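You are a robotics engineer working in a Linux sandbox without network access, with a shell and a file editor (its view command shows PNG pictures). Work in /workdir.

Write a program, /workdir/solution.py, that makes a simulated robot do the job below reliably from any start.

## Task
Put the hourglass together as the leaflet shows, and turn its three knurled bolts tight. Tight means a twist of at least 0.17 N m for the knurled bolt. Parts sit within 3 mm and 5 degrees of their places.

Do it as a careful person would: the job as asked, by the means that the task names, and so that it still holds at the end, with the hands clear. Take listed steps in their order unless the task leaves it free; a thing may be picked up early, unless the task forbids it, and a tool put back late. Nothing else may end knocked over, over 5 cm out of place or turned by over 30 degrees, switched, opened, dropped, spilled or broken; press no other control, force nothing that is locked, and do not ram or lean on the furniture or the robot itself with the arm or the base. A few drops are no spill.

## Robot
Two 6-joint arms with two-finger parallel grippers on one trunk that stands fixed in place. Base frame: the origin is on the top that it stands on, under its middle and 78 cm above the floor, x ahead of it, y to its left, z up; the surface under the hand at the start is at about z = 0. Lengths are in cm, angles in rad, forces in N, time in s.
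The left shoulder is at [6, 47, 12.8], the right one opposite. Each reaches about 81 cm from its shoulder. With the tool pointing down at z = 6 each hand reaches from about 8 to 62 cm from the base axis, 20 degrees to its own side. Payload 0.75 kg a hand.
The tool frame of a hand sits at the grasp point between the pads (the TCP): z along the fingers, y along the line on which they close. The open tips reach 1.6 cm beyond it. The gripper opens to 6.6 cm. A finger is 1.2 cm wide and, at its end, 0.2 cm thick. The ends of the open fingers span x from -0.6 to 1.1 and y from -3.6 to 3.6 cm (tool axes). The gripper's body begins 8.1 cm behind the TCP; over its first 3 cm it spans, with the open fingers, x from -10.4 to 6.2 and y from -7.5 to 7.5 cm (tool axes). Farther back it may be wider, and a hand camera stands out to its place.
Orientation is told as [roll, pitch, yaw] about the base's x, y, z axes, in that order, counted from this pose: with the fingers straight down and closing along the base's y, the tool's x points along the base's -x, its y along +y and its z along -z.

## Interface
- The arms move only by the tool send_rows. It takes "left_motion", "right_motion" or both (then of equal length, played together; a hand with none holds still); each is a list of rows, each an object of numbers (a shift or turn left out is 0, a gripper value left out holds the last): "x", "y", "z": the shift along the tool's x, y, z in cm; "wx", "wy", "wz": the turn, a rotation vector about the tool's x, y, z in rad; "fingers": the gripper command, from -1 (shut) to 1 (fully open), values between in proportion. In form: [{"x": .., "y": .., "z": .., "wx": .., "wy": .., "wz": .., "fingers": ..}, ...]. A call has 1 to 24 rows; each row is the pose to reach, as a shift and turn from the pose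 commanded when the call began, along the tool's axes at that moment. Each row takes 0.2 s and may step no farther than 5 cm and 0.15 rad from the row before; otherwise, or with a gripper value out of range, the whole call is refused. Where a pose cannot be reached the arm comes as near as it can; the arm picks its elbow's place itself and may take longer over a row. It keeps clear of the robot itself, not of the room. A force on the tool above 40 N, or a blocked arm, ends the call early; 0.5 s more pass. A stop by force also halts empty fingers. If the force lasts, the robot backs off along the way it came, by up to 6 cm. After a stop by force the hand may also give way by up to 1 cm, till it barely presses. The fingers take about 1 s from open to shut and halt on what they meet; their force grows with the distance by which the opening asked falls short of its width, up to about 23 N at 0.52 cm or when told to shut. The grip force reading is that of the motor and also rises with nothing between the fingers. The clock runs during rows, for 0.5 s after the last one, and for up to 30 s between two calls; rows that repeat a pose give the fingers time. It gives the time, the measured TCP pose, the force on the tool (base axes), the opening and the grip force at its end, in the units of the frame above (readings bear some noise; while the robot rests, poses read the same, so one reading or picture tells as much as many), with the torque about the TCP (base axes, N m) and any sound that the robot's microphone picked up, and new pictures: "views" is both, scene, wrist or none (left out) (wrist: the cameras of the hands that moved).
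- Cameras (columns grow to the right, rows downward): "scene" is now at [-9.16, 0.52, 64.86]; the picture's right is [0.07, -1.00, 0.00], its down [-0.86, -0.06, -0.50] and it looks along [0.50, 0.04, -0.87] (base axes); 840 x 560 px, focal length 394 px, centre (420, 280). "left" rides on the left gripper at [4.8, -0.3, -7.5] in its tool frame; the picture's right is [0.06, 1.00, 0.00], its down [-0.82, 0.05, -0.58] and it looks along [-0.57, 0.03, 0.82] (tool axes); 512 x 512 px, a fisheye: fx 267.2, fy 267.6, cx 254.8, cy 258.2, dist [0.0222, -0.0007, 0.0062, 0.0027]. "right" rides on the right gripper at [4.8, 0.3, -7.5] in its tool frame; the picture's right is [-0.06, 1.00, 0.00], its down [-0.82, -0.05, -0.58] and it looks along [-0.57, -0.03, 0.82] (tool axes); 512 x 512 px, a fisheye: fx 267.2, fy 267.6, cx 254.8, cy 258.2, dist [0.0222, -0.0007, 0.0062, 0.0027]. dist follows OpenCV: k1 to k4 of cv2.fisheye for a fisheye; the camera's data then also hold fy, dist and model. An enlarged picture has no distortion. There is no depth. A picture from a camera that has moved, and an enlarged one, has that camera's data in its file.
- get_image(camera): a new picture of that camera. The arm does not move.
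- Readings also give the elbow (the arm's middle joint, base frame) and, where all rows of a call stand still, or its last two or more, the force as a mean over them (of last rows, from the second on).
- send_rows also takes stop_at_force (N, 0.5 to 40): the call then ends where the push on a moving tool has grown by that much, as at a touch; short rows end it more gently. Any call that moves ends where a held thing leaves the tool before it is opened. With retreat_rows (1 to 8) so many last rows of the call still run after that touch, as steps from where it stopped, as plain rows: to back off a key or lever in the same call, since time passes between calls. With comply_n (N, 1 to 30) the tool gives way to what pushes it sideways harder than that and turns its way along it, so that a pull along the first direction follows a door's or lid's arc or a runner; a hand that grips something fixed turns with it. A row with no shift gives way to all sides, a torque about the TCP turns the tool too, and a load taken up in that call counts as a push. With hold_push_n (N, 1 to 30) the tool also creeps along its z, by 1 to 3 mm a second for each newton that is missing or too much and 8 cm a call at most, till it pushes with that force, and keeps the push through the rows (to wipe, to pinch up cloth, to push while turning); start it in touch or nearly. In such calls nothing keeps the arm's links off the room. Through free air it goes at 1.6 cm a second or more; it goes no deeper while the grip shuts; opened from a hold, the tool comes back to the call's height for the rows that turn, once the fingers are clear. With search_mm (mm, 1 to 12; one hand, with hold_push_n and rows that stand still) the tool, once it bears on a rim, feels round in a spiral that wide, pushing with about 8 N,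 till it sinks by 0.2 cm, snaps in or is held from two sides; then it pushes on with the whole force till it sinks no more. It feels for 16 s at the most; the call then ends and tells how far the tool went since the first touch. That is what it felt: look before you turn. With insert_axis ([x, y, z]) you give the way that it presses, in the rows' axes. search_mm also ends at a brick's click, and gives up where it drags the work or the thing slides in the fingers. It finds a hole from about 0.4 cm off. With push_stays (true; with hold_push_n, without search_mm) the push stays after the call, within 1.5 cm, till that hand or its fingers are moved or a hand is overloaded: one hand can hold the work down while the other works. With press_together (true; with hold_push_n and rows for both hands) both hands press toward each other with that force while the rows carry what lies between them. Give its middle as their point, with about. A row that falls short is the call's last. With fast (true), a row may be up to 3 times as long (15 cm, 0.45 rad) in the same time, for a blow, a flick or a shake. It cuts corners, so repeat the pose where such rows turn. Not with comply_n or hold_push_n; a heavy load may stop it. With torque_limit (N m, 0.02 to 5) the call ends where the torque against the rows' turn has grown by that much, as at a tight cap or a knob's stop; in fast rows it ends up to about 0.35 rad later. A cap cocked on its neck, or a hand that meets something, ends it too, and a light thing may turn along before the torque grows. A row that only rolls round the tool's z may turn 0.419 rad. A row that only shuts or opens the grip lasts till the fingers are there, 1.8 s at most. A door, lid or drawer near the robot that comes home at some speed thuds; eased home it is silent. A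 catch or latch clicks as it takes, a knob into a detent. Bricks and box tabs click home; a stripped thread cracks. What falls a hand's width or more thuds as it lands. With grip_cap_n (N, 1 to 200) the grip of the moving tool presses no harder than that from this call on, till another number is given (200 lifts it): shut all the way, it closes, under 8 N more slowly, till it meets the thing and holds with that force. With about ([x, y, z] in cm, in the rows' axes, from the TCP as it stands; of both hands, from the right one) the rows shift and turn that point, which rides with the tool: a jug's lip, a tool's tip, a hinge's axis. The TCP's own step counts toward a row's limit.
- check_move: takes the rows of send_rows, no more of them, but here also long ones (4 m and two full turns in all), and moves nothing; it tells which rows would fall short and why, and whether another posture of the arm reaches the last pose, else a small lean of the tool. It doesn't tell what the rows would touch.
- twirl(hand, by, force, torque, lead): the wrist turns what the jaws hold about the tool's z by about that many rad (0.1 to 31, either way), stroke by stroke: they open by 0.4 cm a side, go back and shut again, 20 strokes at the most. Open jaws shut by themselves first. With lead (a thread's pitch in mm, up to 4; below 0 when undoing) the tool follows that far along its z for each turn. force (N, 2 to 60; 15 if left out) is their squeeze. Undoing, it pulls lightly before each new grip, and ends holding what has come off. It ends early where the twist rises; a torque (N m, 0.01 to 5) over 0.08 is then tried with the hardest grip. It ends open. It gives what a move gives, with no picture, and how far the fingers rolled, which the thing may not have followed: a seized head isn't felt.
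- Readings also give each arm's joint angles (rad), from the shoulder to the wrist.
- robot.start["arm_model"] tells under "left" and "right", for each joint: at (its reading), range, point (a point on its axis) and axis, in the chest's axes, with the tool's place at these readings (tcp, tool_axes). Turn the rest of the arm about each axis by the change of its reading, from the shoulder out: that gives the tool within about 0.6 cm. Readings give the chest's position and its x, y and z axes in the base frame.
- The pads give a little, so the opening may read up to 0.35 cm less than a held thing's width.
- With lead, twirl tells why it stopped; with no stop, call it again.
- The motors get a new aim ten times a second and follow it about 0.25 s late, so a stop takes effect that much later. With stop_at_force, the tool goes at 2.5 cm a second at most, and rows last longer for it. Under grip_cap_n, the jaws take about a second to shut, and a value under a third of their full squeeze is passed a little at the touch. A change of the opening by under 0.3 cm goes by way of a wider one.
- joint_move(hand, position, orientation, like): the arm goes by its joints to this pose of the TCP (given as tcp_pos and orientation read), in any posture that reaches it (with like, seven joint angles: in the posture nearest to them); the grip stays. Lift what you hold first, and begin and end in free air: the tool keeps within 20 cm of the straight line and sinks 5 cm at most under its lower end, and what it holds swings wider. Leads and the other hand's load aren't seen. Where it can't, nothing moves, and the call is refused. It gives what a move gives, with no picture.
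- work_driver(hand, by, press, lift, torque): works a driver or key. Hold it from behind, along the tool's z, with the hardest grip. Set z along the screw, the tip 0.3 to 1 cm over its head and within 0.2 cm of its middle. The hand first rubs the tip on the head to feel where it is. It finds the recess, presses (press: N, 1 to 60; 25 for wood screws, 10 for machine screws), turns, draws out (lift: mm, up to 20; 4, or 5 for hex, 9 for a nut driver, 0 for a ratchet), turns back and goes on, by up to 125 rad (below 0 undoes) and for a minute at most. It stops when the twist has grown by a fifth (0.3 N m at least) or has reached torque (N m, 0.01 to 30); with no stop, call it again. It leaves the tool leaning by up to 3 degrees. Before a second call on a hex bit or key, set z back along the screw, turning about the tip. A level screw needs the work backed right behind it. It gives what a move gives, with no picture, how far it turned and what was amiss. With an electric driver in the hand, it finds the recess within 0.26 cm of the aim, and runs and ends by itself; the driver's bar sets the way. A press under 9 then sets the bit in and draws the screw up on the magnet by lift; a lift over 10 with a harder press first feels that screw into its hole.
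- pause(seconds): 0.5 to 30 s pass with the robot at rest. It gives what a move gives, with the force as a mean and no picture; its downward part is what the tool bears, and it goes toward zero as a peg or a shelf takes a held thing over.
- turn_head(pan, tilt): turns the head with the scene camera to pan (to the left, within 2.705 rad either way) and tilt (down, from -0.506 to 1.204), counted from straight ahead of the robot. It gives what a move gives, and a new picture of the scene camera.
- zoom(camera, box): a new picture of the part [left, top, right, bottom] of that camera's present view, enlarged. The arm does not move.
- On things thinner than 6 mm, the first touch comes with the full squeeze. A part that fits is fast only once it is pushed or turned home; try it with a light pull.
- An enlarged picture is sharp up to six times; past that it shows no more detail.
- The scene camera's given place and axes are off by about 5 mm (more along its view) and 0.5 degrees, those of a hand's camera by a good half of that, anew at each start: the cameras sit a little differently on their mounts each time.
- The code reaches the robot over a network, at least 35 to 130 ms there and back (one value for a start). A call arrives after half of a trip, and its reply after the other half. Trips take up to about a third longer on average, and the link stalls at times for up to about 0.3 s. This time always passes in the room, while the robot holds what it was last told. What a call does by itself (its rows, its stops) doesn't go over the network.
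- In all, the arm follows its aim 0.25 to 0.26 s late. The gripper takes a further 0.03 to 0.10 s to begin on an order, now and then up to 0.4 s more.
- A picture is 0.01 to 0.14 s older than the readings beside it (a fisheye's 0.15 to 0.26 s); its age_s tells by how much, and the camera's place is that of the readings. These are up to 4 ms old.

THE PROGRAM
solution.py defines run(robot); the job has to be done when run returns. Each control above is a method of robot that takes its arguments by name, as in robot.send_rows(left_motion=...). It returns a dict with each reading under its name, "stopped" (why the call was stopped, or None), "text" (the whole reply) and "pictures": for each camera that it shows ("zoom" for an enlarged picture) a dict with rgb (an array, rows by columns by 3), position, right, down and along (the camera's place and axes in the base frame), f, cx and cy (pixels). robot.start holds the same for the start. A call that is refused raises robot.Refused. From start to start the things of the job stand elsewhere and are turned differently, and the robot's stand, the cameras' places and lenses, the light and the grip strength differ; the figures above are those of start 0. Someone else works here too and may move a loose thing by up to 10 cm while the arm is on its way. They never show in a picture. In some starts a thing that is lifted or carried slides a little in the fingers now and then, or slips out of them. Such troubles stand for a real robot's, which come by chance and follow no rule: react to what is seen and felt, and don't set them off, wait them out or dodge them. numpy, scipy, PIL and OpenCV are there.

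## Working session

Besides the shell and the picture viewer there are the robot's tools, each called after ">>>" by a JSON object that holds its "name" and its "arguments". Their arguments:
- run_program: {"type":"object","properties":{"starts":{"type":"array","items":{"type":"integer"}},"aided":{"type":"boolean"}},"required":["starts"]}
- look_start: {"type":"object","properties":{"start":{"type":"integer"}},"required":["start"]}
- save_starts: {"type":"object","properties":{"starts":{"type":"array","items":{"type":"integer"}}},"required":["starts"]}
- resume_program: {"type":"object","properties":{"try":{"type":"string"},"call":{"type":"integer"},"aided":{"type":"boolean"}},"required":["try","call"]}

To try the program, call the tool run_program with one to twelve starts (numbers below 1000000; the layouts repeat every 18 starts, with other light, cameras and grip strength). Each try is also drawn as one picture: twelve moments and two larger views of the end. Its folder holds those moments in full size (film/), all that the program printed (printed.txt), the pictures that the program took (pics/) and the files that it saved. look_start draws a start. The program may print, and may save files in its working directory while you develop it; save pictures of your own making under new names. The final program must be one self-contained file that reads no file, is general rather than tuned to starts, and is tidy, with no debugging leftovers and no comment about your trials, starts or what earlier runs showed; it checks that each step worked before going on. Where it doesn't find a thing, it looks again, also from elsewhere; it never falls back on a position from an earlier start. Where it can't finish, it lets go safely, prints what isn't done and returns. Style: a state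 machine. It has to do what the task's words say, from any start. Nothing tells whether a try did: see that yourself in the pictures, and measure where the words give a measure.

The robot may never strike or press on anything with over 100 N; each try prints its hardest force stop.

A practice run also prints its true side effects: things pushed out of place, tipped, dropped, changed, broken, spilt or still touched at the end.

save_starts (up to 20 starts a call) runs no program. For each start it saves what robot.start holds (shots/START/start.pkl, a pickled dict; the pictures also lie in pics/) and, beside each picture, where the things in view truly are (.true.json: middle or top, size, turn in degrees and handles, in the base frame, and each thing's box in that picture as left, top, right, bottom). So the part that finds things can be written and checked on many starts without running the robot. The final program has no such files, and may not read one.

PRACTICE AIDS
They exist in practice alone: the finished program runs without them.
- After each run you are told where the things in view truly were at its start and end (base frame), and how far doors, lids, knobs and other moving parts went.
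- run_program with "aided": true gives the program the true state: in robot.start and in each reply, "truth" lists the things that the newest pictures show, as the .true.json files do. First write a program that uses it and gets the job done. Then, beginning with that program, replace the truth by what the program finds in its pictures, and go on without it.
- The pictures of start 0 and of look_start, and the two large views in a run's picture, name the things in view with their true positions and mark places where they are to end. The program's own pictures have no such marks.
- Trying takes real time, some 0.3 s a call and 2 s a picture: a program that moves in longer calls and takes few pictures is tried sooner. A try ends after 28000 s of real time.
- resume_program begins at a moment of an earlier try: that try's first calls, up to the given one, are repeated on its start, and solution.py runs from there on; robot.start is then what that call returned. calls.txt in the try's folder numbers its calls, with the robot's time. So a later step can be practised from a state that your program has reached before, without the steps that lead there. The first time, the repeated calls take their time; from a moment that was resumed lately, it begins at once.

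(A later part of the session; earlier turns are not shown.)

```bash
cd /workdir; ls; wc -l src/*.py; ls dev | head -80; ls runs | tail -30
```

```text
dev
pics
runs
shots
solution.py
src
start0
   116 src/a_head.py
   163 src/b_shapes.py
   236 src/c_fit.py
    77 src/c_kinds.py
   140 src/d_belief.py
   304 src/e_arm.py
   308 src/f_world.py
   267 src/g_plan.py
   559 src/h_job.py
  2170 total
build.py
draw.py
dv.py
e1.py
e2.py
e3.py
e4.py
ed.py
faults.py
hook.py
mkfaults.py
mont.py
ov.py
pairs.py
raw.py
rect.py
replay.py
src_023
src_024
src_025pre
t_cmp.py
t_find.py
t_glass.py
t_lying.py
t_pillar.py
t_plan.py
t_plan2.py
t_replay.py
t_rest.py
t_slide.py
t_steps.py
t_survey.py
t_tight.py
x_cmd.py
x_fric.py
x_inch.py
x_jump.py
x_noise.py
x_noplate.py
x_tight.py
x_turn.py
xkin.py
xlib.py
023_start13
023_start3
023_start4
023_start6
023_start8
023_start9
024_start18
024_start20
024_start22
024_start23
024_start25
024_start28
024_start29
024_start31
024_start32
024_start33
024_start34
024_start35
026_start1
026_start12
026_start13
026_start18
026_start22
026_start23
026_start3
026_start35
026_start4
026_start6
026_start8
026_start9
```

```bash
cd /workdir; cat src/a_head.py src/b_shapes.py
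```

```text
"""Assembles the hourglass: cork ring, sand glass, cork ring, three pillars, top plate, three bolts.

Parts are found in the scene camera and located by fitting their outlines to the pictures of the
scene camera and the hand cameras. A state machine runs through the leaflet's steps; each step is
checked before the next one begins. Lengths are in cm, angles in rad.
"""
import copy
import itertools
import math
from collections import namedtuple

import cv2
import numpy as np
from scipy.linalg import block_diag
from scipy.spatial.transform import Rotation

UP = np.array([0.0, 0.0, 1.0])


# ---------------------------------------------------------------------------- rigid motions

def rot_x(a):
    c, s = math.cos(a), math.sin(a)
    return np.array([[1, 0, 0], [0, c, -s], [0, s, c]])


def rot_y(a):
    c, s = math.cos(a), math.sin(a)
    return np.array([[c, 0, s], [0, 1, 0], [-s, 0, c]])


def rot_z(a):
    c, s = math.cos(a), math.sin(a)
    return np.array([[c, -s, 0], [s, c, 0], [0, 0, 1]])


def rot_vec(w):
    return cv2.Rodrigues(np.array(w, float))[0]


def vec_of(R):
    return Rotation.from_matrix(R[:3, :3]).as_rotvec()


def pose(p=(0, 0, 0), R=None):
    T = np.eye(4)
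    T[:3, 3] = p
    if R is not None:
        T[:3, :3] = R
    return T


def inverse(T):
    return pose(-T[:3, :3].T @ T[:3, 3], T[:3, :3].T)


def apply(T, P):
    return np.asarray(P, float) @ T[:3, :3].T + T[:3, 3]


def shifted(T, d):
    return pose(T[:3, 3] + d, T[:3, :3])


def twist(x):
    """The small motion with shift x[:3] and rotation vector x[3:]."""
    return pose(x[:3], rot_vec(x[3:6]))


def untwist(T):
    return np.r_[T[:3, 3], vec_of(T)]


def norm(v):
    return float(np.linalg.norm(v))


def unit(v):
    return v / np.maximum(np.linalg.norm(v, axis=-1, keepdims=True), 1e-12)


def wrap(a, period=2 * math.pi):
    return (a + period / 2) % period - period / 2


def turn_onto(a, b):
    """The shortest rotation that takes direction a to direction b."""
    axis = np.cross(a, b)
    return rot_vec(unit(axis) * math.atan2(norm(axis), a @ b))


def lean(T):
    return math.acos(np.clip(T[2, 2], -1, 1))


def heading(T):
    return math.atan2(T[1, 0], T[0, 0])


def ramp(value, zero, one):
    return np.clip((value - zero) / (one - zero), 0, 1)


def circle(radius, height, count):
    return [(radius * math.cos(a), radius * math.sin(a), height)
            for a in np.linspace(0, 2 * math.pi, count, False)]


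def by_cost(option):
    return option[0]


class Trouble(Exception):
    """Something did not go as expected; the state machine decides what to do about it."""



# ---------------------------------------------------------------------------- shapes of the parts

OUTLINE, CREASE, HOLE, CLEAR = 0, 1, 2, 3


class Lathe:
    """A solid of revolution. Its profile (radius, height) runs from the bottom outward and up."""

    def __init__(self, profile, creases=(), holes=(), skip=(), spacing=0.2):
        self.profile = np.array(profile, float)
        step = unit(np.diff(self.profile, axis=0))
        self.normals = np.c_[step[:, 1], -step[:, 0]]
        self.creases, self.holes, self.skip, self.spacing = creases, holes, skip, spacing
        self.radius = self.profile[:, 0].max()
        self.height = self.profile[:, 1].max()

    def edges(self, eye):
        """Edge points seen from eye, with their tangents, outward directions and kinds."""
        found = []
        closed = np.allclose(self.profile[0], self.profile[-1])
        count = len(self.normals)
        for i in range(0 if closed else 1, count):
            r, z = self.profile[i]
            a, b = self.normals[i - 1], self.normals[i]
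            if i in self.skip or a[0] * b[1] - a[1] * b[0] < 1e-6:
                continue
            phi = np.linspace(0, 2 * math.pi, max(36 if i in self.holes else 20, int(2 * math.pi * r / self.spacing)), False)
            out = np.c_[np.cos(phi), np.sin(phi), 0 * phi]
            reach, rise = out @ eye - r, eye[2] - z
            front_a, front_b = a[0] * reach + a[1] * rise > 0, b[0] * reach + b[1] * rise > 0
            keep = front_a != front_b
            kind = np.where(keep, OUTLINE, CREASE)
            side = out * (a[0] + b[0]) + UP * (a[1] + b[1])
            if i in self.holes:
                kind, side = kind * 0 + HOLE, -out
            if i in self.creases or i in self.holes:
                keep = front_a | front_b
            found.append(np.c_[out * r + UP * z, np.cross(UP, out), side, kind][keep])
        rho, toward = math.hypot(eye[0], eye[1]), math.atan2(eye[1], eye[0])
        for (r0, z0), (r1, z1), n in zip(self.profile, self.profile[1:], self.normals):
            if n[0] < 0.2:
                continue
            c = (r0 - n[1] * (eye[2] - z0) / n[0]) / max(rho, 1e-6)
            steps = int(math.hypot(r1 - r0, z1 - z0) / self.spacing)
            if abs(c) >= 1 or steps < 1:
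                continue
            t = (np.arange(steps)[:, None] + 0.5) / steps
            for phi in (toward + math.acos(c), toward - math.acos(c)):
                out = np.array([math.cos(phi), math.sin(phi), 0])
                a, b = out * r0 + UP * z0, out * r1 + UP * z1
                rest = np.r_[unit(b - a), out * n[0] + UP * n[1], OUTLINE]
                found.append(np.c_[a + t * (b - a), np.tile(rest, (steps, 1))])
        return np.vstack(found)

    def hides(self, P, eye):
        """Which of the points P the solid hides from eye."""
        d = unit(eye - P)
        far = np.linalg.norm(eye - P, axis=1)
        hidden = np.zeros(len(P), bool)
        dd, pd, pp = (d[:, :2] ** 2).sum(1), (P[:, :2] * d[:, :2]).sum(1), (P[:, :2] ** 2).sum(1)
        with np.errstate(divide="ignore", invalid="ignore"):
            for (r0, z0), (r1, z1) in zip(self.profile, self.profile[1:]):
                if abs(z1 - z0) < 1e-6:
                    t = (z0 - P[:, 2]) / d[:, 2]
                    rr = pp + 2 * t * pd + t * t * dd
                    hidden |= (t > 0.05) & (t < far) & ((rr - r0 * r0) * (rr - r1 * r1) < 0)
                    continue
                k = (r1 - r0) / (z1 - z0)
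                r, dr = r0 + k * (P[:, 2] - z0), k * d[:, 2]
                a, b, c = dd - dr * dr, pd - r * dr, pp - r * r
                root = np.sqrt(b * b - a * c)
                for t in ((-b - root) / a, (-b + root) / a):
                    z = P[:, 2] + t * d[:, 2]
                    hidden |= (t > 0.05) & (t < far) & ((z - z0) * (z - z1) < 0)
        return hidden


class Prism:
    """A flat polygon, counter-clockwise, raised to a height."""

    def __init__(self, corners, height, spacing=0.25):
        self.corners, self.height = np.array(corners, float), height
        self.sides = np.roll(self.corners, -1, axis=0) - self.corners
        rows = []
        for a, side in zip(self.corners, self.sides):
            steps = max(1, round(norm(side) / spacing))
            for t in (np.arange(steps) + 0.5) / steps:
                along = unit(side)
                rows.append([*(a + t * side), 0, *along, 0, along[1], -along[0], 0, OUTLINE])
        self.rim = np.array(rows)

    def edges(self, eye):
        facing = ((eye - self.rim[:, :3]) * self.rim[:, 6:9]).sum(1) > 0
        top, bottom = self.rim.copy(), self.rim.copy()
        top[:, 2], top[:, 8], bottom[:, 8] = self.height, 1, -1
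        return np.vstack([top[facing != (eye[2] > self.height)], bottom[facing != (eye[2] < 0)]])

    def hides(self, P, eye):
        d = eye - P
        rel = self.corners[None] - P[:, None, :2]
        with np.errstate(divide="ignore", invalid="ignore"):
            det = d[:, None, 0] * self.sides[:, 1] - d[:, None, 1] * self.sides[:, 0]
            t = (rel[..., 0] * self.sides[:, 1] - rel[..., 1] * self.sides[:, 0]) / det
            s = (rel[..., 0] * d[:, None, 1] - rel[..., 1] * d[:, None, 0]) / det
            z = P[:, None, 2] + t * d[:, None, 2]
            crossing = (s >= 0) & (s < 1)
            hidden = (crossing & (t > 0.003) & (t < 1) & (z > 0) & (z < self.height)).any(1)
            for level in (0, self.height):
                at = (level - P[:, 2]) / d[:, 2]
                inside = (crossing & (t > at[:, None])).sum(1) % 2 == 1
                hidden |= inside & (at > 0.003) & (at < 1)
        return hidden


class Drilled:
    """A solid with three holes in its top, on the circle of the pillars."""

    def __init__(self, solid, hole_radius):
        self.solid, self.height, self.hole_radius = solid, solid.height, hole_radius
        phi = np.linspace(0, 2 * math.pi, 24, False)
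        out = np.c_[np.cos(phi), np.sin(phi), 0 * phi]
        self.rims = np.vstack([np.c_[seat + UP * self.height + out * hole_radius, np.cross(UP, out),
                                     -out, 0 * phi + HOLE] for seat in SEATS])

    def edges(self, eye):
        return np.vstack([self.solid.edges(eye), self.rims[:len(self.rims) * int(eye[2] > self.height)]])

    def hides(self, P, eye):
        top = P + (eye - P) * ((self.height - P[:, 2]) / (eye[2] - P[:, 2]))[:, None]
        off = np.maximum(*(np.linalg.norm(Q[:, None, :2] - SEATS[:, :2], axis=-1) for Q in (P, top)))
        return self.solid.hides(P, eye) & (off.min(1) > self.hole_radius - 0.05)


class Vessel:
    """A clear solid with an opaque filling."""

    def __init__(self, wall, filling):
        self.wall, self.filling, self.height = wall, filling, wall.height

    def edges(self, eye):
        wall = self.wall.edges(eye)
        wall = wall[~self.wall.hides(wall[:, :3] + 0.02 * unit(wall[:, 6:9]), eye)]
        wall[:, 9] = CLEAR
        return np.vstack([self.filling.edges(eye), wall])

    def hides(self, P, eye):
        return self.filling.hides(P, eye)


def mirrored(half, height):
    return half + [(r, height - z) for r, z in reversed(half) if z < height / 2]


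def threefold(points):
    return np.vstack([np.array(points) @ rot_z(k * THIRD).T for k in range(3)])


THIRD = 2 * math.pi / 3
SEAT_RADIUS = 4.61
SEATS = threefold([(SEAT_RADIUS, 0, 0)])
```

```bash
cd /workdir; cat src/c_fit.py src/c_kinds.py src/d_belief.py
```

```text
# ---------------------------------------------------------------------------- pictures and materials

CONTRAST = np.array([[1 / 3, 1, 0], [1 / 3, -1, 0.8], [1 / 3, 0, -0.8]], np.float32)
TONES = np.array([[1 / 3, 1, 0], [1 / 3, -1, 1], [1 / 3, 0, -1]], np.float32)


def tone(rgb):
    """Brightness, redness and yellowness on a logarithmic scale."""
    return np.log(rgb + np.float32(10)) @ TONES


# How much a tone, taken relative to the table's, looks like a material.

def marble(t):
    return ramp(t[..., 1], -0.2, -0.36)


def walnut(t):
    return ramp(t[..., 1], 0.07, 0.17) * ramp(t[..., 0], -0.3, -0.6) * ramp(t[..., 2], 0.8, 0.55)


def cork(t):
    return ramp(t[..., 0], -0.5, -0.85) * ramp(t[..., 1], -0.2, -0.07) * ramp(t[..., 2], 0.65, 0.45)


def brass(t):
    return ramp(t[..., 2] - 0.7 * np.abs(t[..., 1]), 0.2, 0.5)


def sand(t):
    return ramp(t[..., 2] - t[..., 1], -0.28, -0.5)


class View:
    """One picture with its lens. Points are given in the camera's own frame."""

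    def __init__(self, picture, table_tone=0.0):
        self.rgb, self.table_tone = picture["rgb"], table_tone
        self.given = pose(picture["position"], Rotation.from_matrix(
            np.array([picture["right"], picture["down"], picture["along"]]).T).as_matrix())
        self.focal = np.array([picture["f"], picture.get("fy", picture["f"])], float)
        self.centre = np.array([picture["cx"], picture["cy"]], float) - 0.5
        self.dist = picture.get("dist")
        self.size = np.array(self.rgb.shape[1::-1])
        self.smooth = cv2.GaussianBlur(self.rgb.astype(np.float32), (0, 0), 0.8)
        self.clear = np.zeros(self.rgb.shape[:2], np.uint8)
        self.clear[3:-3, 3:-3] = 1
        if self.dist is not None:
            self.clear &= cv2.circle(0 * self.clear, tuple(int(c) for c in self.centre), 282, 1, -1)

    def bend(self, theta):
        square, (k1, k2, k3, k4) = theta * theta, self.dist
        return theta * (1 + square * (k1 + square * (k2 + square * (k3 + square * k4))))

    def project(self, C):
        if self.dist is None:
            return self.centre + self.focal * C[..., :2] / np.maximum(C[..., 2:], 1e-3)
        r = np.maximum(np.hypot(C[..., :1], C[..., 1:2]), 1e-9)
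        return self.centre + self.focal * C[..., :2] / r * self.bend(np.arctan2(r, C[..., 2:]))

    def blank(self, C):
        """Takes the convex body with these corners out of the picture."""
        C = C[C[:, 2] > 0.3]
        if len(C) > 2:
            outline = cv2.convexHull(np.clip(self.project(C), -9000, 9000).astype(np.int32))
            cv2.fillConvexPoly(self.clear, outline, 0)

    def shows(self, U):
        at = np.clip(U, 0, self.size - 1).astype(int)
        return self.clear[at[..., 1], at[..., 0]] > 0

    def tones(self, rgb):
        return tone(rgb) - self.table_tone

    def mask(self, material):
        return material(self.tones(self.smooth)).astype(np.float32)


def sample(image, U):
    U = U.astype(np.float32)
    return cv2.remap(image, U[..., 0], U[..., 1], cv2.INTER_LINEAR, borderMode=cv2.BORDER_REPLICATE)


def edge_score(inner, outer, sort, material):
    """How much a change from the inner to the outer tone looks like this sort of edge of the material."""
    change = outer - inner
    size = np.linalg.norm(change * np.float32([1, 2.5, 2]), axis=-1)
    size = np.where(sort == HOLE, np.maximum(-1.5 * change[..., 0], 0.5 * size), size)
    size = np.where(sort == CLEAR, 2 * size, size)
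    inside, outside = material(inner), material(outer)
    suits = np.where(sort == OUTLINE, (0.2 + 0.8 * inside) * (1 - 0.5 * outside), 0.2 + 0.6 * inside)
    return np.tanh(np.maximum(size - 0.04, 0) / 0.4) * np.where(sort == CLEAR, 0.7, suits)


# ---------------------------------------------------------------------------- outline fitting

SWELL = 0.6


class Trace:
    """The edges of one body that show in one picture, and where the picture has edges near them."""

    def __init__(self, view, kind, T, hidden):
        self.view, self.material = view, kind.material
        eye = inverse(T)[:3, 3]
        rows = kind.shape.edges(eye)
        C = apply(T, rows[:, :3])
        seen = view.shows(view.project(C)) & (C[:, 2] > 1)
        seen &= ~kind.shape.hides(rows[:, :3] + 0.02 * unit(rows[:, 6:9]), eye) & ~hidden(C)
        rows, C = rows[seen], C[seen]
        self.points, self.sort, self.start, self.count = rows[:, :3], rows[:, 9], view.project(C), len(rows)
        self.along = unit(view.project(C + 0.01 * rows[:, 3:6] @ T[:3, :3].T) - self.start)
        normal = np.c_[self.along[:, 1], -self.along[:, 0]]
        outward = view.project(C + 0.01 * rows[:, 6:9] @ T[:3, :3].T) - self.start
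        self.normal = normal * np.where((normal * outward).sum(1) < 0, -1, 1)[:, None]

    def scan(self, reach):
        span = int(reach) + 5
        steps = np.arange(-span, span + 1.0)
        line = self.start[:, None] + steps[None, :, None] * self.normal[:, None]
        colours = sum(sample(self.view.smooth, line + s * self.along[:, None]) for s in (-1.2, 0, 1.2)) / 3
        size = np.linalg.norm((colours[:, 2:] - colours[:, :-2]) @ CONTRAST, axis=-1)
        left, mid, right = size[:, 1:-3], size[:, 2:-2], size[:, 3:-1]
        tones = self.view.tones(colours)
        score = edge_score(tones[:, 1:-5], tones[:, 5:-1], self.sort[:, None], self.material)
        self.peak = np.where((mid > left) & (mid >= right) & self.view.shows(line[:, 3:-3]), score, 0)
        nudge = 0.5 * (right - left) / np.maximum(2 * mid - left - right, 1e-6)
        self.offset = steps[3:-3] + np.clip(nudge, -0.5, 0.5)

    def moved(self, T):
        """How far each edge point lies along its normal when the body is at T."""
        return ((self.view.project(apply(T, self.points)) - self.start) * self.normal).sum(1)

    def match(self, at, width):
        """The likeliest picture edge for each point, and the trust in it."""
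        score = self.peak * np.exp(-0.5 * ((self.offset - at[:, None]) / width) ** 2)
        best = score.argmax(1)[:, None]
        top = np.take_along_axis(score, best, 1)[:, 0]
        return np.take_along_axis(self.offset, best, 1)[:, 0], top / (top + 0.25)


class Sight:
    """One part in one picture: expected at a pose in the camera's frame, within a covariance.

    Its offset from that pose is a shift and a turn about the part's middle.
    """

    def __init__(self, view, kind, expected, spread, blockers):
        self.view, self.kind, self.expected, self.spread = view, kind, expected, spread
        self.blockers = [(shape, inverse(T)) for shape, T in blockers]
        self.offset, self.settled, self.support, self.surprise = np.zeros(6), spread, 0.0, 0.0
        self.trace = self.traced()

    def place(self, offset):
        return self.expected @ twist(offset) @ pose(-self.kind.middle)

    def hidden(self, C):
        hidden = np.zeros(len(C), bool)
        for shape, back in self.blockers:
            hidden |= shape.hides(apply(back, C), back[:3, 3])
        return hidden

    def traced(self):
        trace = Trace(self.view, self.kind, self.place(self.offset), self.hidden)
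        trace.slopes = np.array([trace.moved(self.place(self.offset + d)) * 1e3 for d in 1e-3 * np.eye(6)]).T
        return trace

    def doubt(self):
        """How many pixels the edges may lie from where they are expected."""
        return math.sqrt(((self.trace.slopes @ self.spread) * self.trace.slopes).sum(1).mean())

    def search(self, chance):
        """Draws poses, ever closer to those in which the outline encloses the part's material."""
        trace = self.trace
        use = np.flatnonzero(trace.sort == OUTLINE if (trace.sort == OUTLINE).sum() > 30 else trace.sort <= CREASE)
        if len(use) < 8:
            return
        use = use[::len(use) // 70 + 1]
        root, mask = np.linalg.cholesky(self.spread), self.view.mask(self.kind.material)
        points, normal, pixels = trace.points[use] - self.kind.middle, trace.normal[use], trace.slopes[use] @ root
        mean, scatter = np.zeros(6), 1.4 * np.eye(6)
        for _ in range(6):
            blur = float(np.clip(0.2 * norm(pixels @ scatter) / math.sqrt(len(use)), 1.2, 12))
            Z = mean + chance.standard_normal((600, 6)) @ scatter.T
            D = Z @ root.T
            P = points @ Rotation.from_rotvec(D[:, 3:]).as_matrix().transpose(0, 2, 1) + D[:, None, :3]
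            U, soft = self.view.project(apply(self.expected, P)), cv2.GaussianBlur(mask, (0, 0), blur)
            contrast = sample(soft, U - 1.3 * blur * normal) - sample(soft, U + 1.3 * blur * normal)
            best = Z[np.argsort(0.002 * (Z ** 2).sum(1) - contrast.mean(1))[:25]]
            mean = best[:8].mean(0)
            scatter = np.linalg.cholesky(np.cov(best.T) + 0.1 * scatter @ scatter.T)
        self.offset = root @ mean

    def refine(self, widest):
        """Lays the part's edges on the picture's edges, looking for them ever closer by.

        Glare makes a whole outline look wider or narrower, so that is solved for too, as a seventh number.
        """
        finest, step = max(1.0, 0.0012 * self.view.focal[0]), np.zeros(7)
        prior = block_diag(np.linalg.inv(self.spread), 1 / (SWELL * finest) ** 2)
        for width in np.geomspace(max(widest, 2.2 * finest), finest, 5):
            trace = self.trace = self.traced()
            if not trace.count:
                return
            trace.scan(2.5 * width + 1)
            slopes, step[:6] = np.c_[trace.slopes, trace.sort == OUTLINE], 0
            for shrink in (1, 0.7, 0.5):
                at = slopes @ step
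                target, trust = trace.match(at, width)
                scale = max(0.6 * width * shrink, 0.5 * finest)
                weight = trust / (1 + ((target - at) / scale) ** 2) / (2 * scale) ** 2
                settled = np.linalg.inv(prior + slopes.T @ (slopes * weight[:, None]))
                step += settled @ (slopes.T @ (weight * (target - at)) - prior @ (np.r_[self.offset, 0] + step))
            self.offset, self.settled = self.offset + step[:6], settled[:6, :6]
        self.support = float(np.mean((trust > 0.4) & (np.abs(target - at) < 1.3 * finest)))
        self.surprise = math.sqrt(self.offset @ prior[:6, :6] @ self.offset)
        self.swell = step[6]

    def solve(self, chance):
        """Fits from the expected pose and, if that is in doubt, from the best pose of a search too."""
        doubt, focal = self.doubt(), self.view.focal[0]
        self.refine(min(1.5 * doubt, 0.012 * focal))
        if doubt > 0.004 * focal and (self.support < 0.8 or doubt > 0.015 * focal):
            rival = copy.copy(self)
            rival.offset, rival.support = np.zeros(6), 0.0
            rival.trace = rival.traced()
            rival.search(chance)
            rival.refine(min(doubt, 0.008 * focal))
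            if rival.merit() > self.merit():
                return rival
        return self

    def merit(self):
        return self.support * min(self.trace.count, 60) / 60 - 0.003 * self.surprise ** 2


# ---------------------------------------------------------------------------- the kinds of parts

# Where the fingertips hold a part (a point in its frame), its width there, how far the fingers open
# for it, the tool's pitches to choose from, and how high it must rise to come off its stand.
Grip = namedtuple("Grip", "point width opening pitches rise")


class Kind:
    """What is known of a kind of part. Its frame has the origin under its middle and z along its axis.

    hull lists cylinders (x, y, radius, bottom, top) that enclose it; inside and outside are points
    that show, and do not show, its material; level is the height at which it is laid out; tilts are
    those at which it may come to rest when it falls over, the one on level ground first.
    """

    def __init__(self, name, shape, material, hull, inside, outside, level=0.0, tilts=(), grip=None, turned=True):
        self.name, self.shape, self.material, self.hull = name, shape, material, np.array(hull, float)
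        self.stencil, self.inside = np.vstack([inside, outside]), len(inside)
        self.level, self.tilts, self.grip, self.turned = level, tilts, grip, turned
        self.middle = UP * shape.height / 2
        self.screen = shape.wall if isinstance(shape, Vessel) else shape
        balls = []
        for x, y, radius, bottom, top in hull:
            size = min(radius, (top - bottom) / 2, 1.3)
            for z in np.linspace(bottom + size, top - size, 1 + math.ceil((top - bottom - 2 * size) / 1.3)):
                balls += [(x + a, y + b, z, size) for a, b, _ in circle(radius - size, 0, 8 if radius > size else 1)]
        self.balls = np.array(balls)


def plate_outline():
    end = [(SEAT_RADIUS + 1.53 * math.cos(a), 1.53 * math.sin(a), 0) for a in np.radians(range(-90, 91, 30))]
    return threefold([(2.0, -1.5, 0)] + end + [(2.0, 1.5, 0)])[:, :2]


BASE = Kind(
    "base",
    Drilled(Lathe([(0, 0), (6.4, 0), (6.4, 2.19), (6.1, 2.5), (2.128, 2.5), (2.128, 1.8), (0, 1.8)],
                  creases=(2,), holes=(4,), skip=(1,), spacing=0.3), 0.58),
    marble, [(0, 0, 6.4, 0, 2.5)], circle(3.3, 2.5, 4) + circle(5.6, 2.5, 8), circle(8.2, 1.2, 12), turned=False)
RING = Kind(
    "cork ring",
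    Lathe([(1.23, 0), (1.98, 0), (2.1, 0.12), (2.1, 1.58), (1.98, 1.7), (1.23, 1.7), (1.23, 0)]),
    cork, [(0, 0, 2.1, 0, 1.7)], circle(1.66, 1.7, 8), circle(3.3, 0.85, 8), tilts=(1.57,),
    grip=Grip((0, 0, 0.9), 4.2, 5.8, (0.1, 0.2, 0.3), 1.5))
GLASS = Kind(
    "sand glass",
    Vessel(Lathe(mirrored([(0, 0), (1.12, 0), (1.2, 0.09), (1.2, 1.08), (1.58, 1.08), (2.44, 1.9), (2.5, 2.62),
                           (2.3, 3.39), (1.62, 4.37), (0.29, 5.6)], 11.2)),
           Lathe([(0, 0.2), (1.08, 0.2), (1.08, 1.2), (1.72, 1.2), (2.26, 1.74), (2.35, 2.5), (0, 3.7)])),
    sand, [(0, 0, 1.2, 0, 11.2), (0, 0, 2.5, 1.3, 9.9)], circle(1.4, 2.6, 6), circle(3.7, 2.4, 8), tilts=(1.57,),
    grip=Grip((0, 0, 10.42), 2.38, 4.2, (0.1, 0.2, 0.3), 2.2))
PILLAR = Kind(
    "pillar",
    Lathe(mirrored([(0.32, 0), (0.42, 0), (0.538, 0.12), (0.538, 0.7), (0.886, 0.7), (0.886, 1.89), (0.73, 2.21),
                    (0.886, 2.5)], 13.1) + [(0.32, 0)], holes=(15,), skip=(0,)),
    walnut, [(0, 0, 0.9, 0, 13.1)], [(0, 0, z) for z in np.linspace(1, 12.3, 8)],
    [(x, 0, z) for x in (-1.9, 1.9) for z in (2, 5, 8, 11)], level=1.6, tilts=(1.57, 1.38, 1.2, 0.9),
    grip=Grip((0, 0, 9.8), 1.78, 3.4, (0.35, 0.5), 4.2))
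PLATE = Kind(
    "top plate",
    Drilled(Prism(plate_outline(), 1.2), 0.625),
    walnut, [(0, 0, 2.5, 0, 1.2)] + [(x, y, 1.6, 0, 1.2) for x, y, _ in SEATS],
    threefold([(1.5, 0, 1.2), (3.2, 0, 1.2), (5.0, 0.95, 1.2), (5.0, -0.95, 1.2)]),
    threefold([(-4.2, 0, 0.6), (4.4, 3.2, 0.6), (4.4, -3.2, 0.6), (7.5, 0, 0.6)]),
    grip=Grip((3.1, 0, 0.25), 3.0, 4.8, (0.1, 0.2, 0.3), 1.5), turned=False)
BOLT = Kind(
    "knurled bolt",
    Lathe([(0, 0), (0.245, 0), (0.245, 14.25), (1.13, 14.25), (1.235, 14.36), (1.235, 15.72), (1.1, 15.85),
           (0, 15.85)]),
    brass, [(0, 0, 0.3, 0, 14.3), (0, 0, 1.25, 14.25, 15.85)],
    circle(0.6, 15.3, 4) + [(0, 0, z) for z in (5, 7.5, 10, 12.5)], circle(2.5, 15, 6), level=0.6,
    tilts=(1.5, 1.3, 1.75, 1.95, 2.15, 2.35, 2.6, 3.0), grip=Grip((0, 0, 14.4), 2.47, 4.2, (0.65, 0.55, 0.4), 4.6))

# How high over a pillar's foot the tool stands to turn a bolt, and its rise and pitch when it waits above.
HEAD_GRIP, HEAD_HOVER = 15.9, (3.8, 0.15)


# ---------------------------------------------------------------------------- the belief about the world

class Belief:
    """One joint Gaussian over the errors of the cameras, of the arms and of the parts' poses."""

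    def __init__(self):
        self.slots, self.mean, self.cov = {}, np.zeros(0), np.zeros((0, 0))

    def renew(self, name, sigma, keep=0.0):
        """Forgets all but the share keep of what is known about a block, whose spread is sigma."""
        sigma = np.asarray(sigma, float)
        if name not in self.slots:
            self.slots[name] = np.arange(len(self.mean), len(self.mean) + len(sigma))
            self.mean, self.cov = np.pad(self.mean, (0, len(sigma))), np.pad(self.cov, (0, len(sigma)))
        i = self.slots[name]
        self.mean[i] *= keep
        self.cov[i] *= keep
        self.cov[:, i] *= keep
        self.cov[i, i] += (1 - keep ** 2) * sigma ** 2

    def loosen(self, name, sigma, shift=(0, 0, 0)):
        i = self.slots[name]
        self.mean[i[:3]] += shift
        self.cov[i, i] += np.asarray(sigma, float) ** 2

    def stir(self, motion):
        """Allows for an unknown amount of one motion, which several blocks make together."""
        way = np.zeros(len(self.mean))
        for name, share in motion.items():
            way[self.slots[name]] = share
        self.cov += np.outer(way, way)

    def saved(self):
        return self.mean.copy(), self.cov.copy()

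    def restore(self, saved):
        self.mean, self.cov = saved[0].copy(), saved[1].copy()

    def get(self, name, x=None):
        return (self.mean if x is None else x)[self.slots[name]]

    def slopes(self, relation, blocks):
        """How a pose that depends on these blocks shifts and turns with the state."""
        back, slopes = inverse(relation(self.mean)), np.zeros((6, len(self.mean)))
        for i in np.concatenate([self.slots[name] for name in set(blocks)]):
            x = self.mean.copy()
            x[i] += 1e-5
            D = back @ relation(x)
            slopes[:, i] = np.array([*D[:3, 3], D[2, 1], D[0, 2], D[1, 0]]) * 1e5
        return slopes

    def absorb(self, relation, slopes, sight):
        """Takes in the pose that a sight has found for this relation."""
        gain, x = self.cov @ slopes.T @ np.linalg.inv(sight.spread), self.mean
        found = sight.expected @ twist(sight.offset)
        for _ in range(3):
            x = self.mean + gain @ (untwist(inverse(relation(x)) @ found) + slopes @ (x - self.mean))
        cov = self.cov - gain @ (sight.spread - sight.settled) @ gain.T
        self.mean, self.cov = x, (cov + cov.T) / 2


class Part:
    """A rigid part that lies on the table, sits on another part or is held by an arm."""

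    def __init__(self, belief, name, kind):
        self.belief, self.name, self.kind = belief, name, kind
        self.parent, self.anchor, self.offset = None, np.eye(4), np.eye(4)
        self.known, self.fallen, self.showing, self.freedom = False, False, 0.0, np.zeros(6)

    def put(self, T, sigma, freedom, parent=None, pivot=(0, 0, 0)):
        """Sets the pose in the world, how well it is known and how far a jolt may change it.

        Both are shifts and turns about the pivot, in the part's axes.
        """
        self.parent, self.known, self.freedom = parent, True, np.array(freedom)
        self.anchor, self.offset = T @ pose(pivot), pose(-np.asarray(pivot, float))
        if parent is not None:
            self.anchor = inverse(parent.at()) @ self.anchor
        self.belief.renew(self.name, sigma)

    def at(self, x=None):
        T = self.anchor @ twist(self.belief.get(self.name, x)) @ self.offset
        return T if self.parent is None else self.parent.at(x) @ T

    def blocks(self):
        return [self.name] + (self.parent.blocks() if self.parent is not None else [])

    def middle(self):
        return apply(self.at(), self.kind.middle)

    def ways_up(self):
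        """Its pose; for a lying pillar, whose ends are alike, also the pose with the other end as its foot."""
        T = self.at()
        return [T] + [T @ pose(2 * self.kind.middle, rot_x(math.pi))] * (self.kind is PILLAR and lean(T) > 0.9)

    def balls(self):
        return np.c_[apply(self.at(), self.kind.balls[:, :3]), self.kind.balls[:, 3]]

    def cylinders(self):
        """Rows of middle, axis, radius and half length."""
        T, hull = self.at(), self.kind.hull
        middles = apply(T, np.c_[hull[:, :2], hull[:, 3:].mean(1)])
        return np.c_[middles, np.tile(T[:3, 2], (len(hull), 1)), hull[:, 2], (hull[:, 4] - hull[:, 3]) / 2]


def table_tone(view):
    """The usual tone of the table between the arms."""
    grid = np.stack(np.meshgrid(np.arange(5, 50.0), np.arange(-20, 25.0), [0.0]), -1).reshape(-1, 1, 3)
    U = view.project(apply(inverse(view.given), grid))
    tones = tone(sample(view.smooth, U)[view.shows(U)])
    return np.median(tones[tones[:, 0] > np.percentile(tones[:, 0], 80) - 0.5], 0)


class SceneCamera:
    def __init__(self, belief, picture):
        self.belief, self.name, self.whole = belief, "scene", View(picture)
        self.table_tone = table_tone(self.whole)
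        belief.renew("scene", [0.5, 0.5, 0.8, 0.01, 0.01, 0.01])

    def at(self, x=None, q=None):
        return self.whole.given @ twist(self.belief.get("scene", x))

    def blocks(self):
        return ["scene"]


class HandCamera:
    def __init__(self, belief, arm, picture):
        self.belief, self.arm, self.whole, self.name = belief, arm, View(picture), arm.side
        self.table_tone = table_tone(self.whole)
        self.mount = inverse(arm.forward(arm.q)) @ self.whole.given
        belief.renew(arm.side + " camera", [0.3, 0.3, 0.45, 0.006, 0.006, 0.006])

    def at(self, x=None, q=None):
        return self.arm.at(x, q) @ self.mount @ twist(self.belief.get(self.name + " camera", x))

    def blocks(self):
        return self.arm.blocks() + [self.name + " camera"]
```

```bash
cd /workdir; cat src/e_arm.py
```

```text
# ---------------------------------------------------------------------------- the arms

TOOL_DOWN = np.diag([-1.0, 1.0, -1.0])
TOOL_AHEAD = np.array([[0, 0, 1.0], [0, 1, 0], [-1, 0, 0]])
UPPER_ARM, FOREARM, HAND_LENGTH = np.array([6.0, 0, 30.0]), 30.0, 20.0
JOINTS = [0, 1, 3, 4, 5, 6]
PLAY = np.array([1.2, 1.2, 1.5, 2.5, 2.5, 2.5]) * 1e-3


def tool_axes(azimuth, pitch):
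    """The fingers point down, raised by pitch toward the azimuth, and close along a level line."""
    return rot_z(azimuth) @ rot_y(-pitch) @ TOOL_DOWN


class Linkage:
    """The kinematics of one arm: as its motors read it, and corrected by the belief."""

    def __init__(self, belief, side, start):
        self.belief, self.side, self.sign = belief, side, 1 if side == "right" else -1
        model = start["arm_model"][side]
        self.shoulder = np.round(np.add(model["point"][1], start["chest position"]), 1)
        self.low, self.high = np.array(model["range"])[JOINTS].T
        self.q = np.array(start[side + "_joint angles"])[JOINTS]
        self.read(start)
        belief.renew(side + " zero", [0.025, 0.01, 0.012, 0.05, 0.04, 0.04])
        belief.renew(side + " flex", [0.005, 0.005, 0.02, 0.025])
        belief.renew(side + " play", PLAY)

    def read(self, reply):
        R = Rotation.from_euler("xyz", reply[self.side + "_orientation"]).as_matrix() @ TOOL_DOWN
        rough = np.array(reply[self.side + "_joint angles"])[JOINTS]
        q = self.solve(pose(reply[self.side + "_tcp_pos"], R), rough)
        self.q = q if q is not None and np.abs(q - rough).max() < 0.02 else rough
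        self.gap = reply[self.side + "_finger_gap"]
        self.squeeze = reply[self.side + "_grasp_force"]
        self.force, self.torque = np.array(reply[self.side + "_ft_force"]), np.array(reply[self.side + "_ft_torque"])

    def links(self, q):
        """Elbow, wrist and tool pose for these joint angles."""
        A = rot_z(self.sign * q[0]) @ rot_y(q[1])
        B = A @ rot_y(q[2] - math.pi / 2)
        C = B @ rot_x(self.sign * q[3]) @ rot_y(q[4]) @ rot_x(self.sign * q[5])
        elbow = self.shoulder + A @ UPPER_ARM
        wrist = elbow + FOREARM * B[:, 0]
        return elbow, wrist, pose(wrist + HAND_LENGTH * C[:, 0], C @ TOOL_AHEAD)

    def forward(self, q):
        return self.links(q)[2]

    def solve(self, T, like=None):
        """Joint angles for a tool pose, elbow up; the wrist is flipped only if like has it so."""
        w = T[:3, 3] - HAND_LENGTH * T[:3, 2] - self.shoulder
        azimuth, out, upper = math.atan2(w[1], w[0]), math.hypot(w[0], w[1]), norm(UPPER_ARM)
        c = (upper ** 2 + w @ w - FOREARM ** 2) / (2 * upper * norm(w))
        if abs(c) > 1:
            return None
        raised = math.atan2(w[2], out) + math.acos(c)
        slope = math.atan2(w[2] - upper * math.sin(raised), out - upper * math.cos(raised))
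        shoulder = math.pi / 2 - raised - math.atan2(UPPER_ARM[0], UPPER_ARM[2])
        M = (rot_z(azimuth) @ rot_y(-slope)).T @ T[:3, :3] @ TOOL_AHEAD.T
        s = -1 if like is not None and like[4] < 0 else 1
        return np.array([self.sign * azimuth, shoulder, math.pi / 2 - shoulder - slope,
                         self.sign * math.atan2(s * M[1, 0], -s * M[2, 0]),
                         s * math.acos(np.clip(M[0, 0], -1, 1)),
                         self.sign * math.atan2(s * M[0, 1], s * M[0, 2])])

    def error(self, q, x=None):
        """How far the joints truly stand from these readings: zero offsets, sag and play."""
        elbow, wrist, T = self.links(q)
        load = T[:3, 3] - 11 * T[:3, 2]
        across, along = rot_z(self.sign * q[0])[:, 1], (wrist - elbow) / FOREARM
        bend = rot_vec(along * self.sign * q[3]) @ across
        arms = [(across, load - self.shoulder), (across, load - elbow),
                (self.sign * along, load - wrist), (bend, load - wrist)]
        levers = np.array([a[1] * r[0] - a[0] * r[1] for a, r in arms]) / FOREARM
        error = self.belief.get(self.side + " zero", x) + self.belief.get(self.side + " play", x)
        error[1:5] += levers * self.belief.get(self.side + " flex", x)
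        return error

    def at(self, x=None, q=None):
        """The tool's true pose, now or at the readings q."""
        q = self.q if q is None else q
        return self.forward(q + self.error(q, x))

    def blocks(self):
        return [self.side + name for name in (" zero", " flex", " play")]

    def joints_for(self, T):
        """The readings at which the tool truly stands at T, or None if that is beyond the arm."""
        q = self.solve(T)
        return None if q is None else q - self.error(q - self.error(q))

    def leeway(self, q):
        """The least angle that any joint has left before a stop or a stretched-out posture."""
        if q is None:
            return -1.0
        return min((q - self.low).min(), (self.high - q).min(), q[4] - 0.15, q[2] - 0.3)


# The hand's shape in the tool's frame. A finger's sections give z, its x from and to, and its inner
# and outer y, counted from half the gap. Balls give x, y, z and radius.
TIP = np.array([0.37, 0, 1.5])
FINGER = np.array([(1.5, -0.15, 0.9, -0.1, 0.15), (0.4, -0.7, 1.1, 0, 0.5), (-0.9, -1.2, 1.4, 0.12, 1.1),
                   (-2.3, -1.7, 1.7, 0.27, 1.8), (-3.8, -2.25, 2.05, 0.42, 2.45), (-5.3, -2.8, 3.0, 0.58, 2.7),
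                   (-7.2, -2.2, 2.4, 0.7, 2.7)])
FINGER_BALLS = np.array([(x, (inner + outer) / 2, z, r) for z, left, right, inner, outer in FINGER
                         for r in [(outer - inner) / 2] for x in np.linspace(left + r, right - r, 3)])
BODY_BALLS = np.array([(0, y, -9.2, 2.3) for y in (-5.6, -2.8, 0, 2.8, 5.6)] + [
    (5.1, 0, -8.4, 1.3), (0, 0, -12, 3.7), (-4.8, 0, -12, 2.4), (-8.4, 0, -11.8, 3.6), (0, 0, -17, 4), (0, 0, -21, 4.2)])


def finger_corners(gap, side, first, last, margin):
    return np.array([(x, side * (gap / 2 + y), z + margin) for z, left, right, inner, outer in FINGER[first:last]
                     for x in (left - margin, right + margin) for y in (inner - margin, outer + margin)])


class Arm(Linkage):
    """An arm that is moved by rows, with the sag and the friction of its joints allowed for."""

    def __init__(self, link, belief, side, start):
        super().__init__(belief, side, start)
        self.link, self.load, self.camera, self.calibrated = link, None, None, False
        self.aim, self.trim, self.lead, self.adrift = self.q, np.zeros(6), np.zeros(6), True
        self.home = self.solve(pose((28, -36 * self.sign, 27), tool_axes(0.46 * self.sign, 0.2)))

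    def update(self, reply):
        before = self.q
        self.read(reply)
        moved = np.abs(self.q - before).max()
        if moved > 3e-4:
            self.belief.renew(self.side + " play", PLAY, 0.9 * math.exp(-moved / 0.3))

    def balls(self, q=None, gap=None):
        """Balls that enclose the fingers, the hand and the forearm."""
        q = self.q if q is None else q
        elbow, wrist, T = self.links(q + self.error(q))
        finger = FINGER_BALLS + (0, (self.gap if gap is None else gap) / 2, 0, 0)
        hand = np.vstack([finger, finger * (1, -1, 1, 1), BODY_BALLS])
        forearm = np.c_[np.linspace(wrist, elbow, 7)[1:], np.full(6, 4.2)]
        return np.vstack([np.c_[apply(T, hand[:, :3]), hand[:, 3]], forearm])

    def holds(self):
        return self.load is not None and 0.45 * self.load.kind.grip.width < self.gap < self.load.kind.grip.width + 0.7

    def presses(self):
        """Whether the hand bears down on something with more than the joints' friction can feign."""
        return self.force[2] > 4.5

    def aim_for(self, q):
        """The command that leaves the joints at q: ahead of them by their sag and their lead on friction."""
        reach = norm((self.links(q)[1] - self.shoulder)[:2]) / FOREARM
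        sag = np.array([0, 4.4 - 18.4 * reach, -7.4, 1.5, -1.8, 0])
        drag = np.array([2.4, 5.2 + 9.5 * reach, 5.9, 1.4, 2.9, 1.9])
        return q + self.trim + 1e-3 * (sag + drag * self.lead)

    def jump(self, q):
        """Goes by the robot's own joint move, after which the commanded pose is known."""
        self.trim, self.lead = np.zeros((2, 6))
        aim = self.aim_for(q)
        T = self.forward(aim)
        angles = Rotation.from_matrix(T[:3, :3] @ TOOL_DOWN.T).as_euler("xyz")
        reply = self.link.call("joint_move", hand=self.side, position=T[:3, 3].tolist(),
                               orientation=angles.tolist(), like=np.insert(q, 2, 0).tolist())
        self.aim, self.adrift = aim, False
        self.check(reply)

    def check(self, reply):
        """A stop sets the commanded poses of both arms to the measured ones."""
        if reply["stopped"] or "out of reach" in reply["text"]:
            for arm in self.link.arms if reply["stopped"] else [self]:
                arm.aim, arm.adrift = arm.q, True
            raise Trouble(f"the {self.side} arm stopped short: {reply['stopped'] or 'out of reach'}")
        if self.load is not None and not self.holds():
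            raise Trouble(f"the {self.load.kind.name} has left the fingers")

    def send(self, aims, gap=None):
        """Commands these joint angles, one a row, and the fingers' gap."""
        steps = [self.aim]
        for aim in aims:
            step = untwist(inverse(self.forward(steps[-1])) @ self.forward(aim))
            count = max(1, math.ceil(max(norm(step[:3]) / 4.5, norm(step[3:]) / 0.135)))
            steps += list(np.linspace(steps[-1], aim, count + 1)[1:])
        fingers = {} if gap is None else {"fingers": float(np.clip(gap / 3.3 - 1, -1, 1))}
        for first in range(1, len(steps), 24):
            back, batch = inverse(self.forward(self.aim)), steps[first:first + 24]
            rows = [dict(zip(("x", "y", "z", "wx", "wy", "wz"), untwist(back @ self.forward(aim)).tolist()), **fingers)
                    for aim in batch]
            reply = self.link.call("send_rows", **{self.side + "_motion": rows})
            self.aim = batch[-1]
            self.check(reply)

    def follow(self, path, gap=None, free=True):
        """Moves through these joint readings. In free air, what is missing at the end trims the next move.

        The shoulder's command ends well within its band of friction, so that the arm does not creep.
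        """
        anchor, aims = self.q, []
        for q in path:
            moving = np.abs(q - anchor) > 7e-4
            self.lead, anchor = np.where(moving, np.sign(q - anchor), self.lead), np.where(moving, q, anchor)
            aims.append(self.aim_for(q))
        self.lead[1] *= 0.5
        self.send([(self.aim + aims[0]) / 2] + aims + [aims[-1]] * 2 + [self.aim_for(path[-1])], gap)
        if free:
            self.trim = self.trim + 0.4 * np.clip(path[-1] - self.q, -0.015, 0.015)
            if norm(apply(self.at(), TIP) - apply(self.at(q=path[-1]), TIP)) > 1.3 + self.adrift:
                self.adrift = True
                raise Trouble(f"the {self.side} arm did not get where it was sent")

    def swing(self, goal, gap=None):
        """Turns all joints evenly to the readings goal, high above the table."""
        if self.adrift:
            self.jump(self.q)
        self.follow(list(np.linspace(self.q, goal, 2 + int(norm(goal - self.q) / 0.11))[1:]), gap, free=False)

    def inch(self, T, point):
        """A small step that takes a point of the tool, and its heading, toward T by shoulder and wrist alone.

        The robot ignores steps under a millimetre, so the shoulder's command swings within its friction.
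        """
        now, used = self.at(), np.eye(6)[[1, 3, 4, 5]]

        def change(A):
            return np.r_[apply(A, point) - apply(now, point), 5 * vec_of(A[:3, :3] @ now[:3, :3].T)[2]]

        slopes = np.array([change(self.at(q=self.q + 1e-4 * joint)) * 1e4 for joint in used])
        step = np.linalg.solve(slopes @ slopes.T + np.eye(4), slopes @ (change(T) * (0.75, 0.75, 1, 0.75))) @ used
        way = np.sign(step) * (np.abs(step) > (0, 1.5e-3, 0, 6e-4, 6e-4, 1.5e-3))
        self.trim = self.trim + self.aim - self.aim_for(self.q)
        backlash = np.array([0, 0.7, 0, 0.7, 0.3, 0.7])
        self.lead = np.where((way != 0) & (way * self.lead < backlash), backlash * way, self.lead)
        aim = self.aim_for(self.q + np.abs(way) * np.clip(step, -0.03, 0.03))
        swung = aim - used[0] * math.copysign(0.006, self.lead[1])
        self.send([(self.aim + swung) / 2, swung, aim, aim])

    def line(self, goal, vias=(), point=TIP, pace=2.5):
        """Readings that take a point of the tool straight to the readings goal; None if out of reach."""
        start, end = self.at(), self.at(q=goal)
        corners = np.array([apply(start, point), *vias, apply(end, point)])
        marks = np.r_[0, np.cumsum(np.linalg.norm(np.diff(corners, axis=0), axis=1) + 1e-6)]
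        count = math.ceil(1.25 * max(marks[-1] / pace, norm(goal - self.q) * 20 / pace))
        speeds = np.minimum(np.minimum(np.arange(1, count + 1), np.arange(count, 0, -1)), 3)
        path, least = [], min(0.02, self.leeway(self.q) - 0.01, self.leeway(goal))
        for t in np.cumsum(speeds)[:-1] / speeds.sum():
            R = self.at(q=self.q + t * (goal - self.q))[:3, :3]
            q = self.joints_for(pose([np.interp(t * marks[-1], marks, c) for c in corners.T] - R @ point, R))
            if self.leeway(q) < least or np.abs(q - (path[-1] if path else self.q)).max() > 0.5:
                return None
            path.append(q)
        return path + [goal]

    def glide(self, T, point=TIP, pace=1.2, free=True):
        """Takes the tool to the true pose T, and this point of it in a straight line."""
        goal = self.joints_for(T)
        path = self.line(goal, point=point, pace=pace) if self.leeway(goal) > 0.01 else None
        if path is None:
            raise Trouble(f"the {self.side} arm cannot reach")
        self.follow(path, free=free)

    def settle(self, T, point=TIP, within=0.1, pace=1.2):
        """Takes the tool to T and corrects until a point of it stands there, or until it meets something."""
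        for _ in range(6):
            off = norm((apply(self.at(), point) - apply(T, point)) * (1, 1, 0.5))
            if off > 0.45 or norm(vec_of(inverse(T) @ self.at())) > 0.03:
                self.glide(T, point, pace)
            elif off > within:
                self.inch(T, point)
            if self.presses():
                self.ease()
                break

    def ease(self, weight=0.0):
        """Takes the strain out of the arm where it stands; some of its weight may lean on the joints' friction."""
        self.trim, self.lead = np.zeros(6), np.array([0, weight, weight, 0, 0, 0])
        self.send([self.aim_for(self.q)] * 2)

    def open(self, gap):
        for _ in range(4):
            self.send([self.aim] * 3, gap)
            if self.gap > gap - 0.25:
                return
        raise Trouble(f"the {self.side} fingers do not open")

    def shut(self, kind):
        """Shuts the fingers and tells whether they stand as far apart as this kind of part is wide."""
        for _ in range(3):
            self.send([self.aim] * 3, 0.0)
            if self.gap < kind.grip.width + 0.05:
                break
        return abs(self.gap - kind.grip.width) < 0.5

    def roll(self, angle, lead=0.0):
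        """Turns the tool about its own axis, clockwise as seen from behind, and advances it by lead per rad."""
        count = 1 + int(abs(angle) / 0.41)
        rows = [{"wz": float(a), "z": float(a * lead)} for a in angle * np.minimum(np.arange(1, count + 3) / count, 1)]
        reply = self.link.call("send_rows", **{self.side + "_motion": rows})
        self.aim = self.solve(self.forward(self.aim) @ pose(UP * angle * lead, rot_z(angle)))
        self.lead[5] = np.sign(self.sign * angle)
        self.check(reply)

    def wring(self, angle, point):
        """Turns the tool a little about a line through this point, along its own axis."""
        aim = self.solve(self.forward(self.aim) @ pose(point, rot_z(angle)) @ pose(-point))
        self.send([aim] * 2)
```

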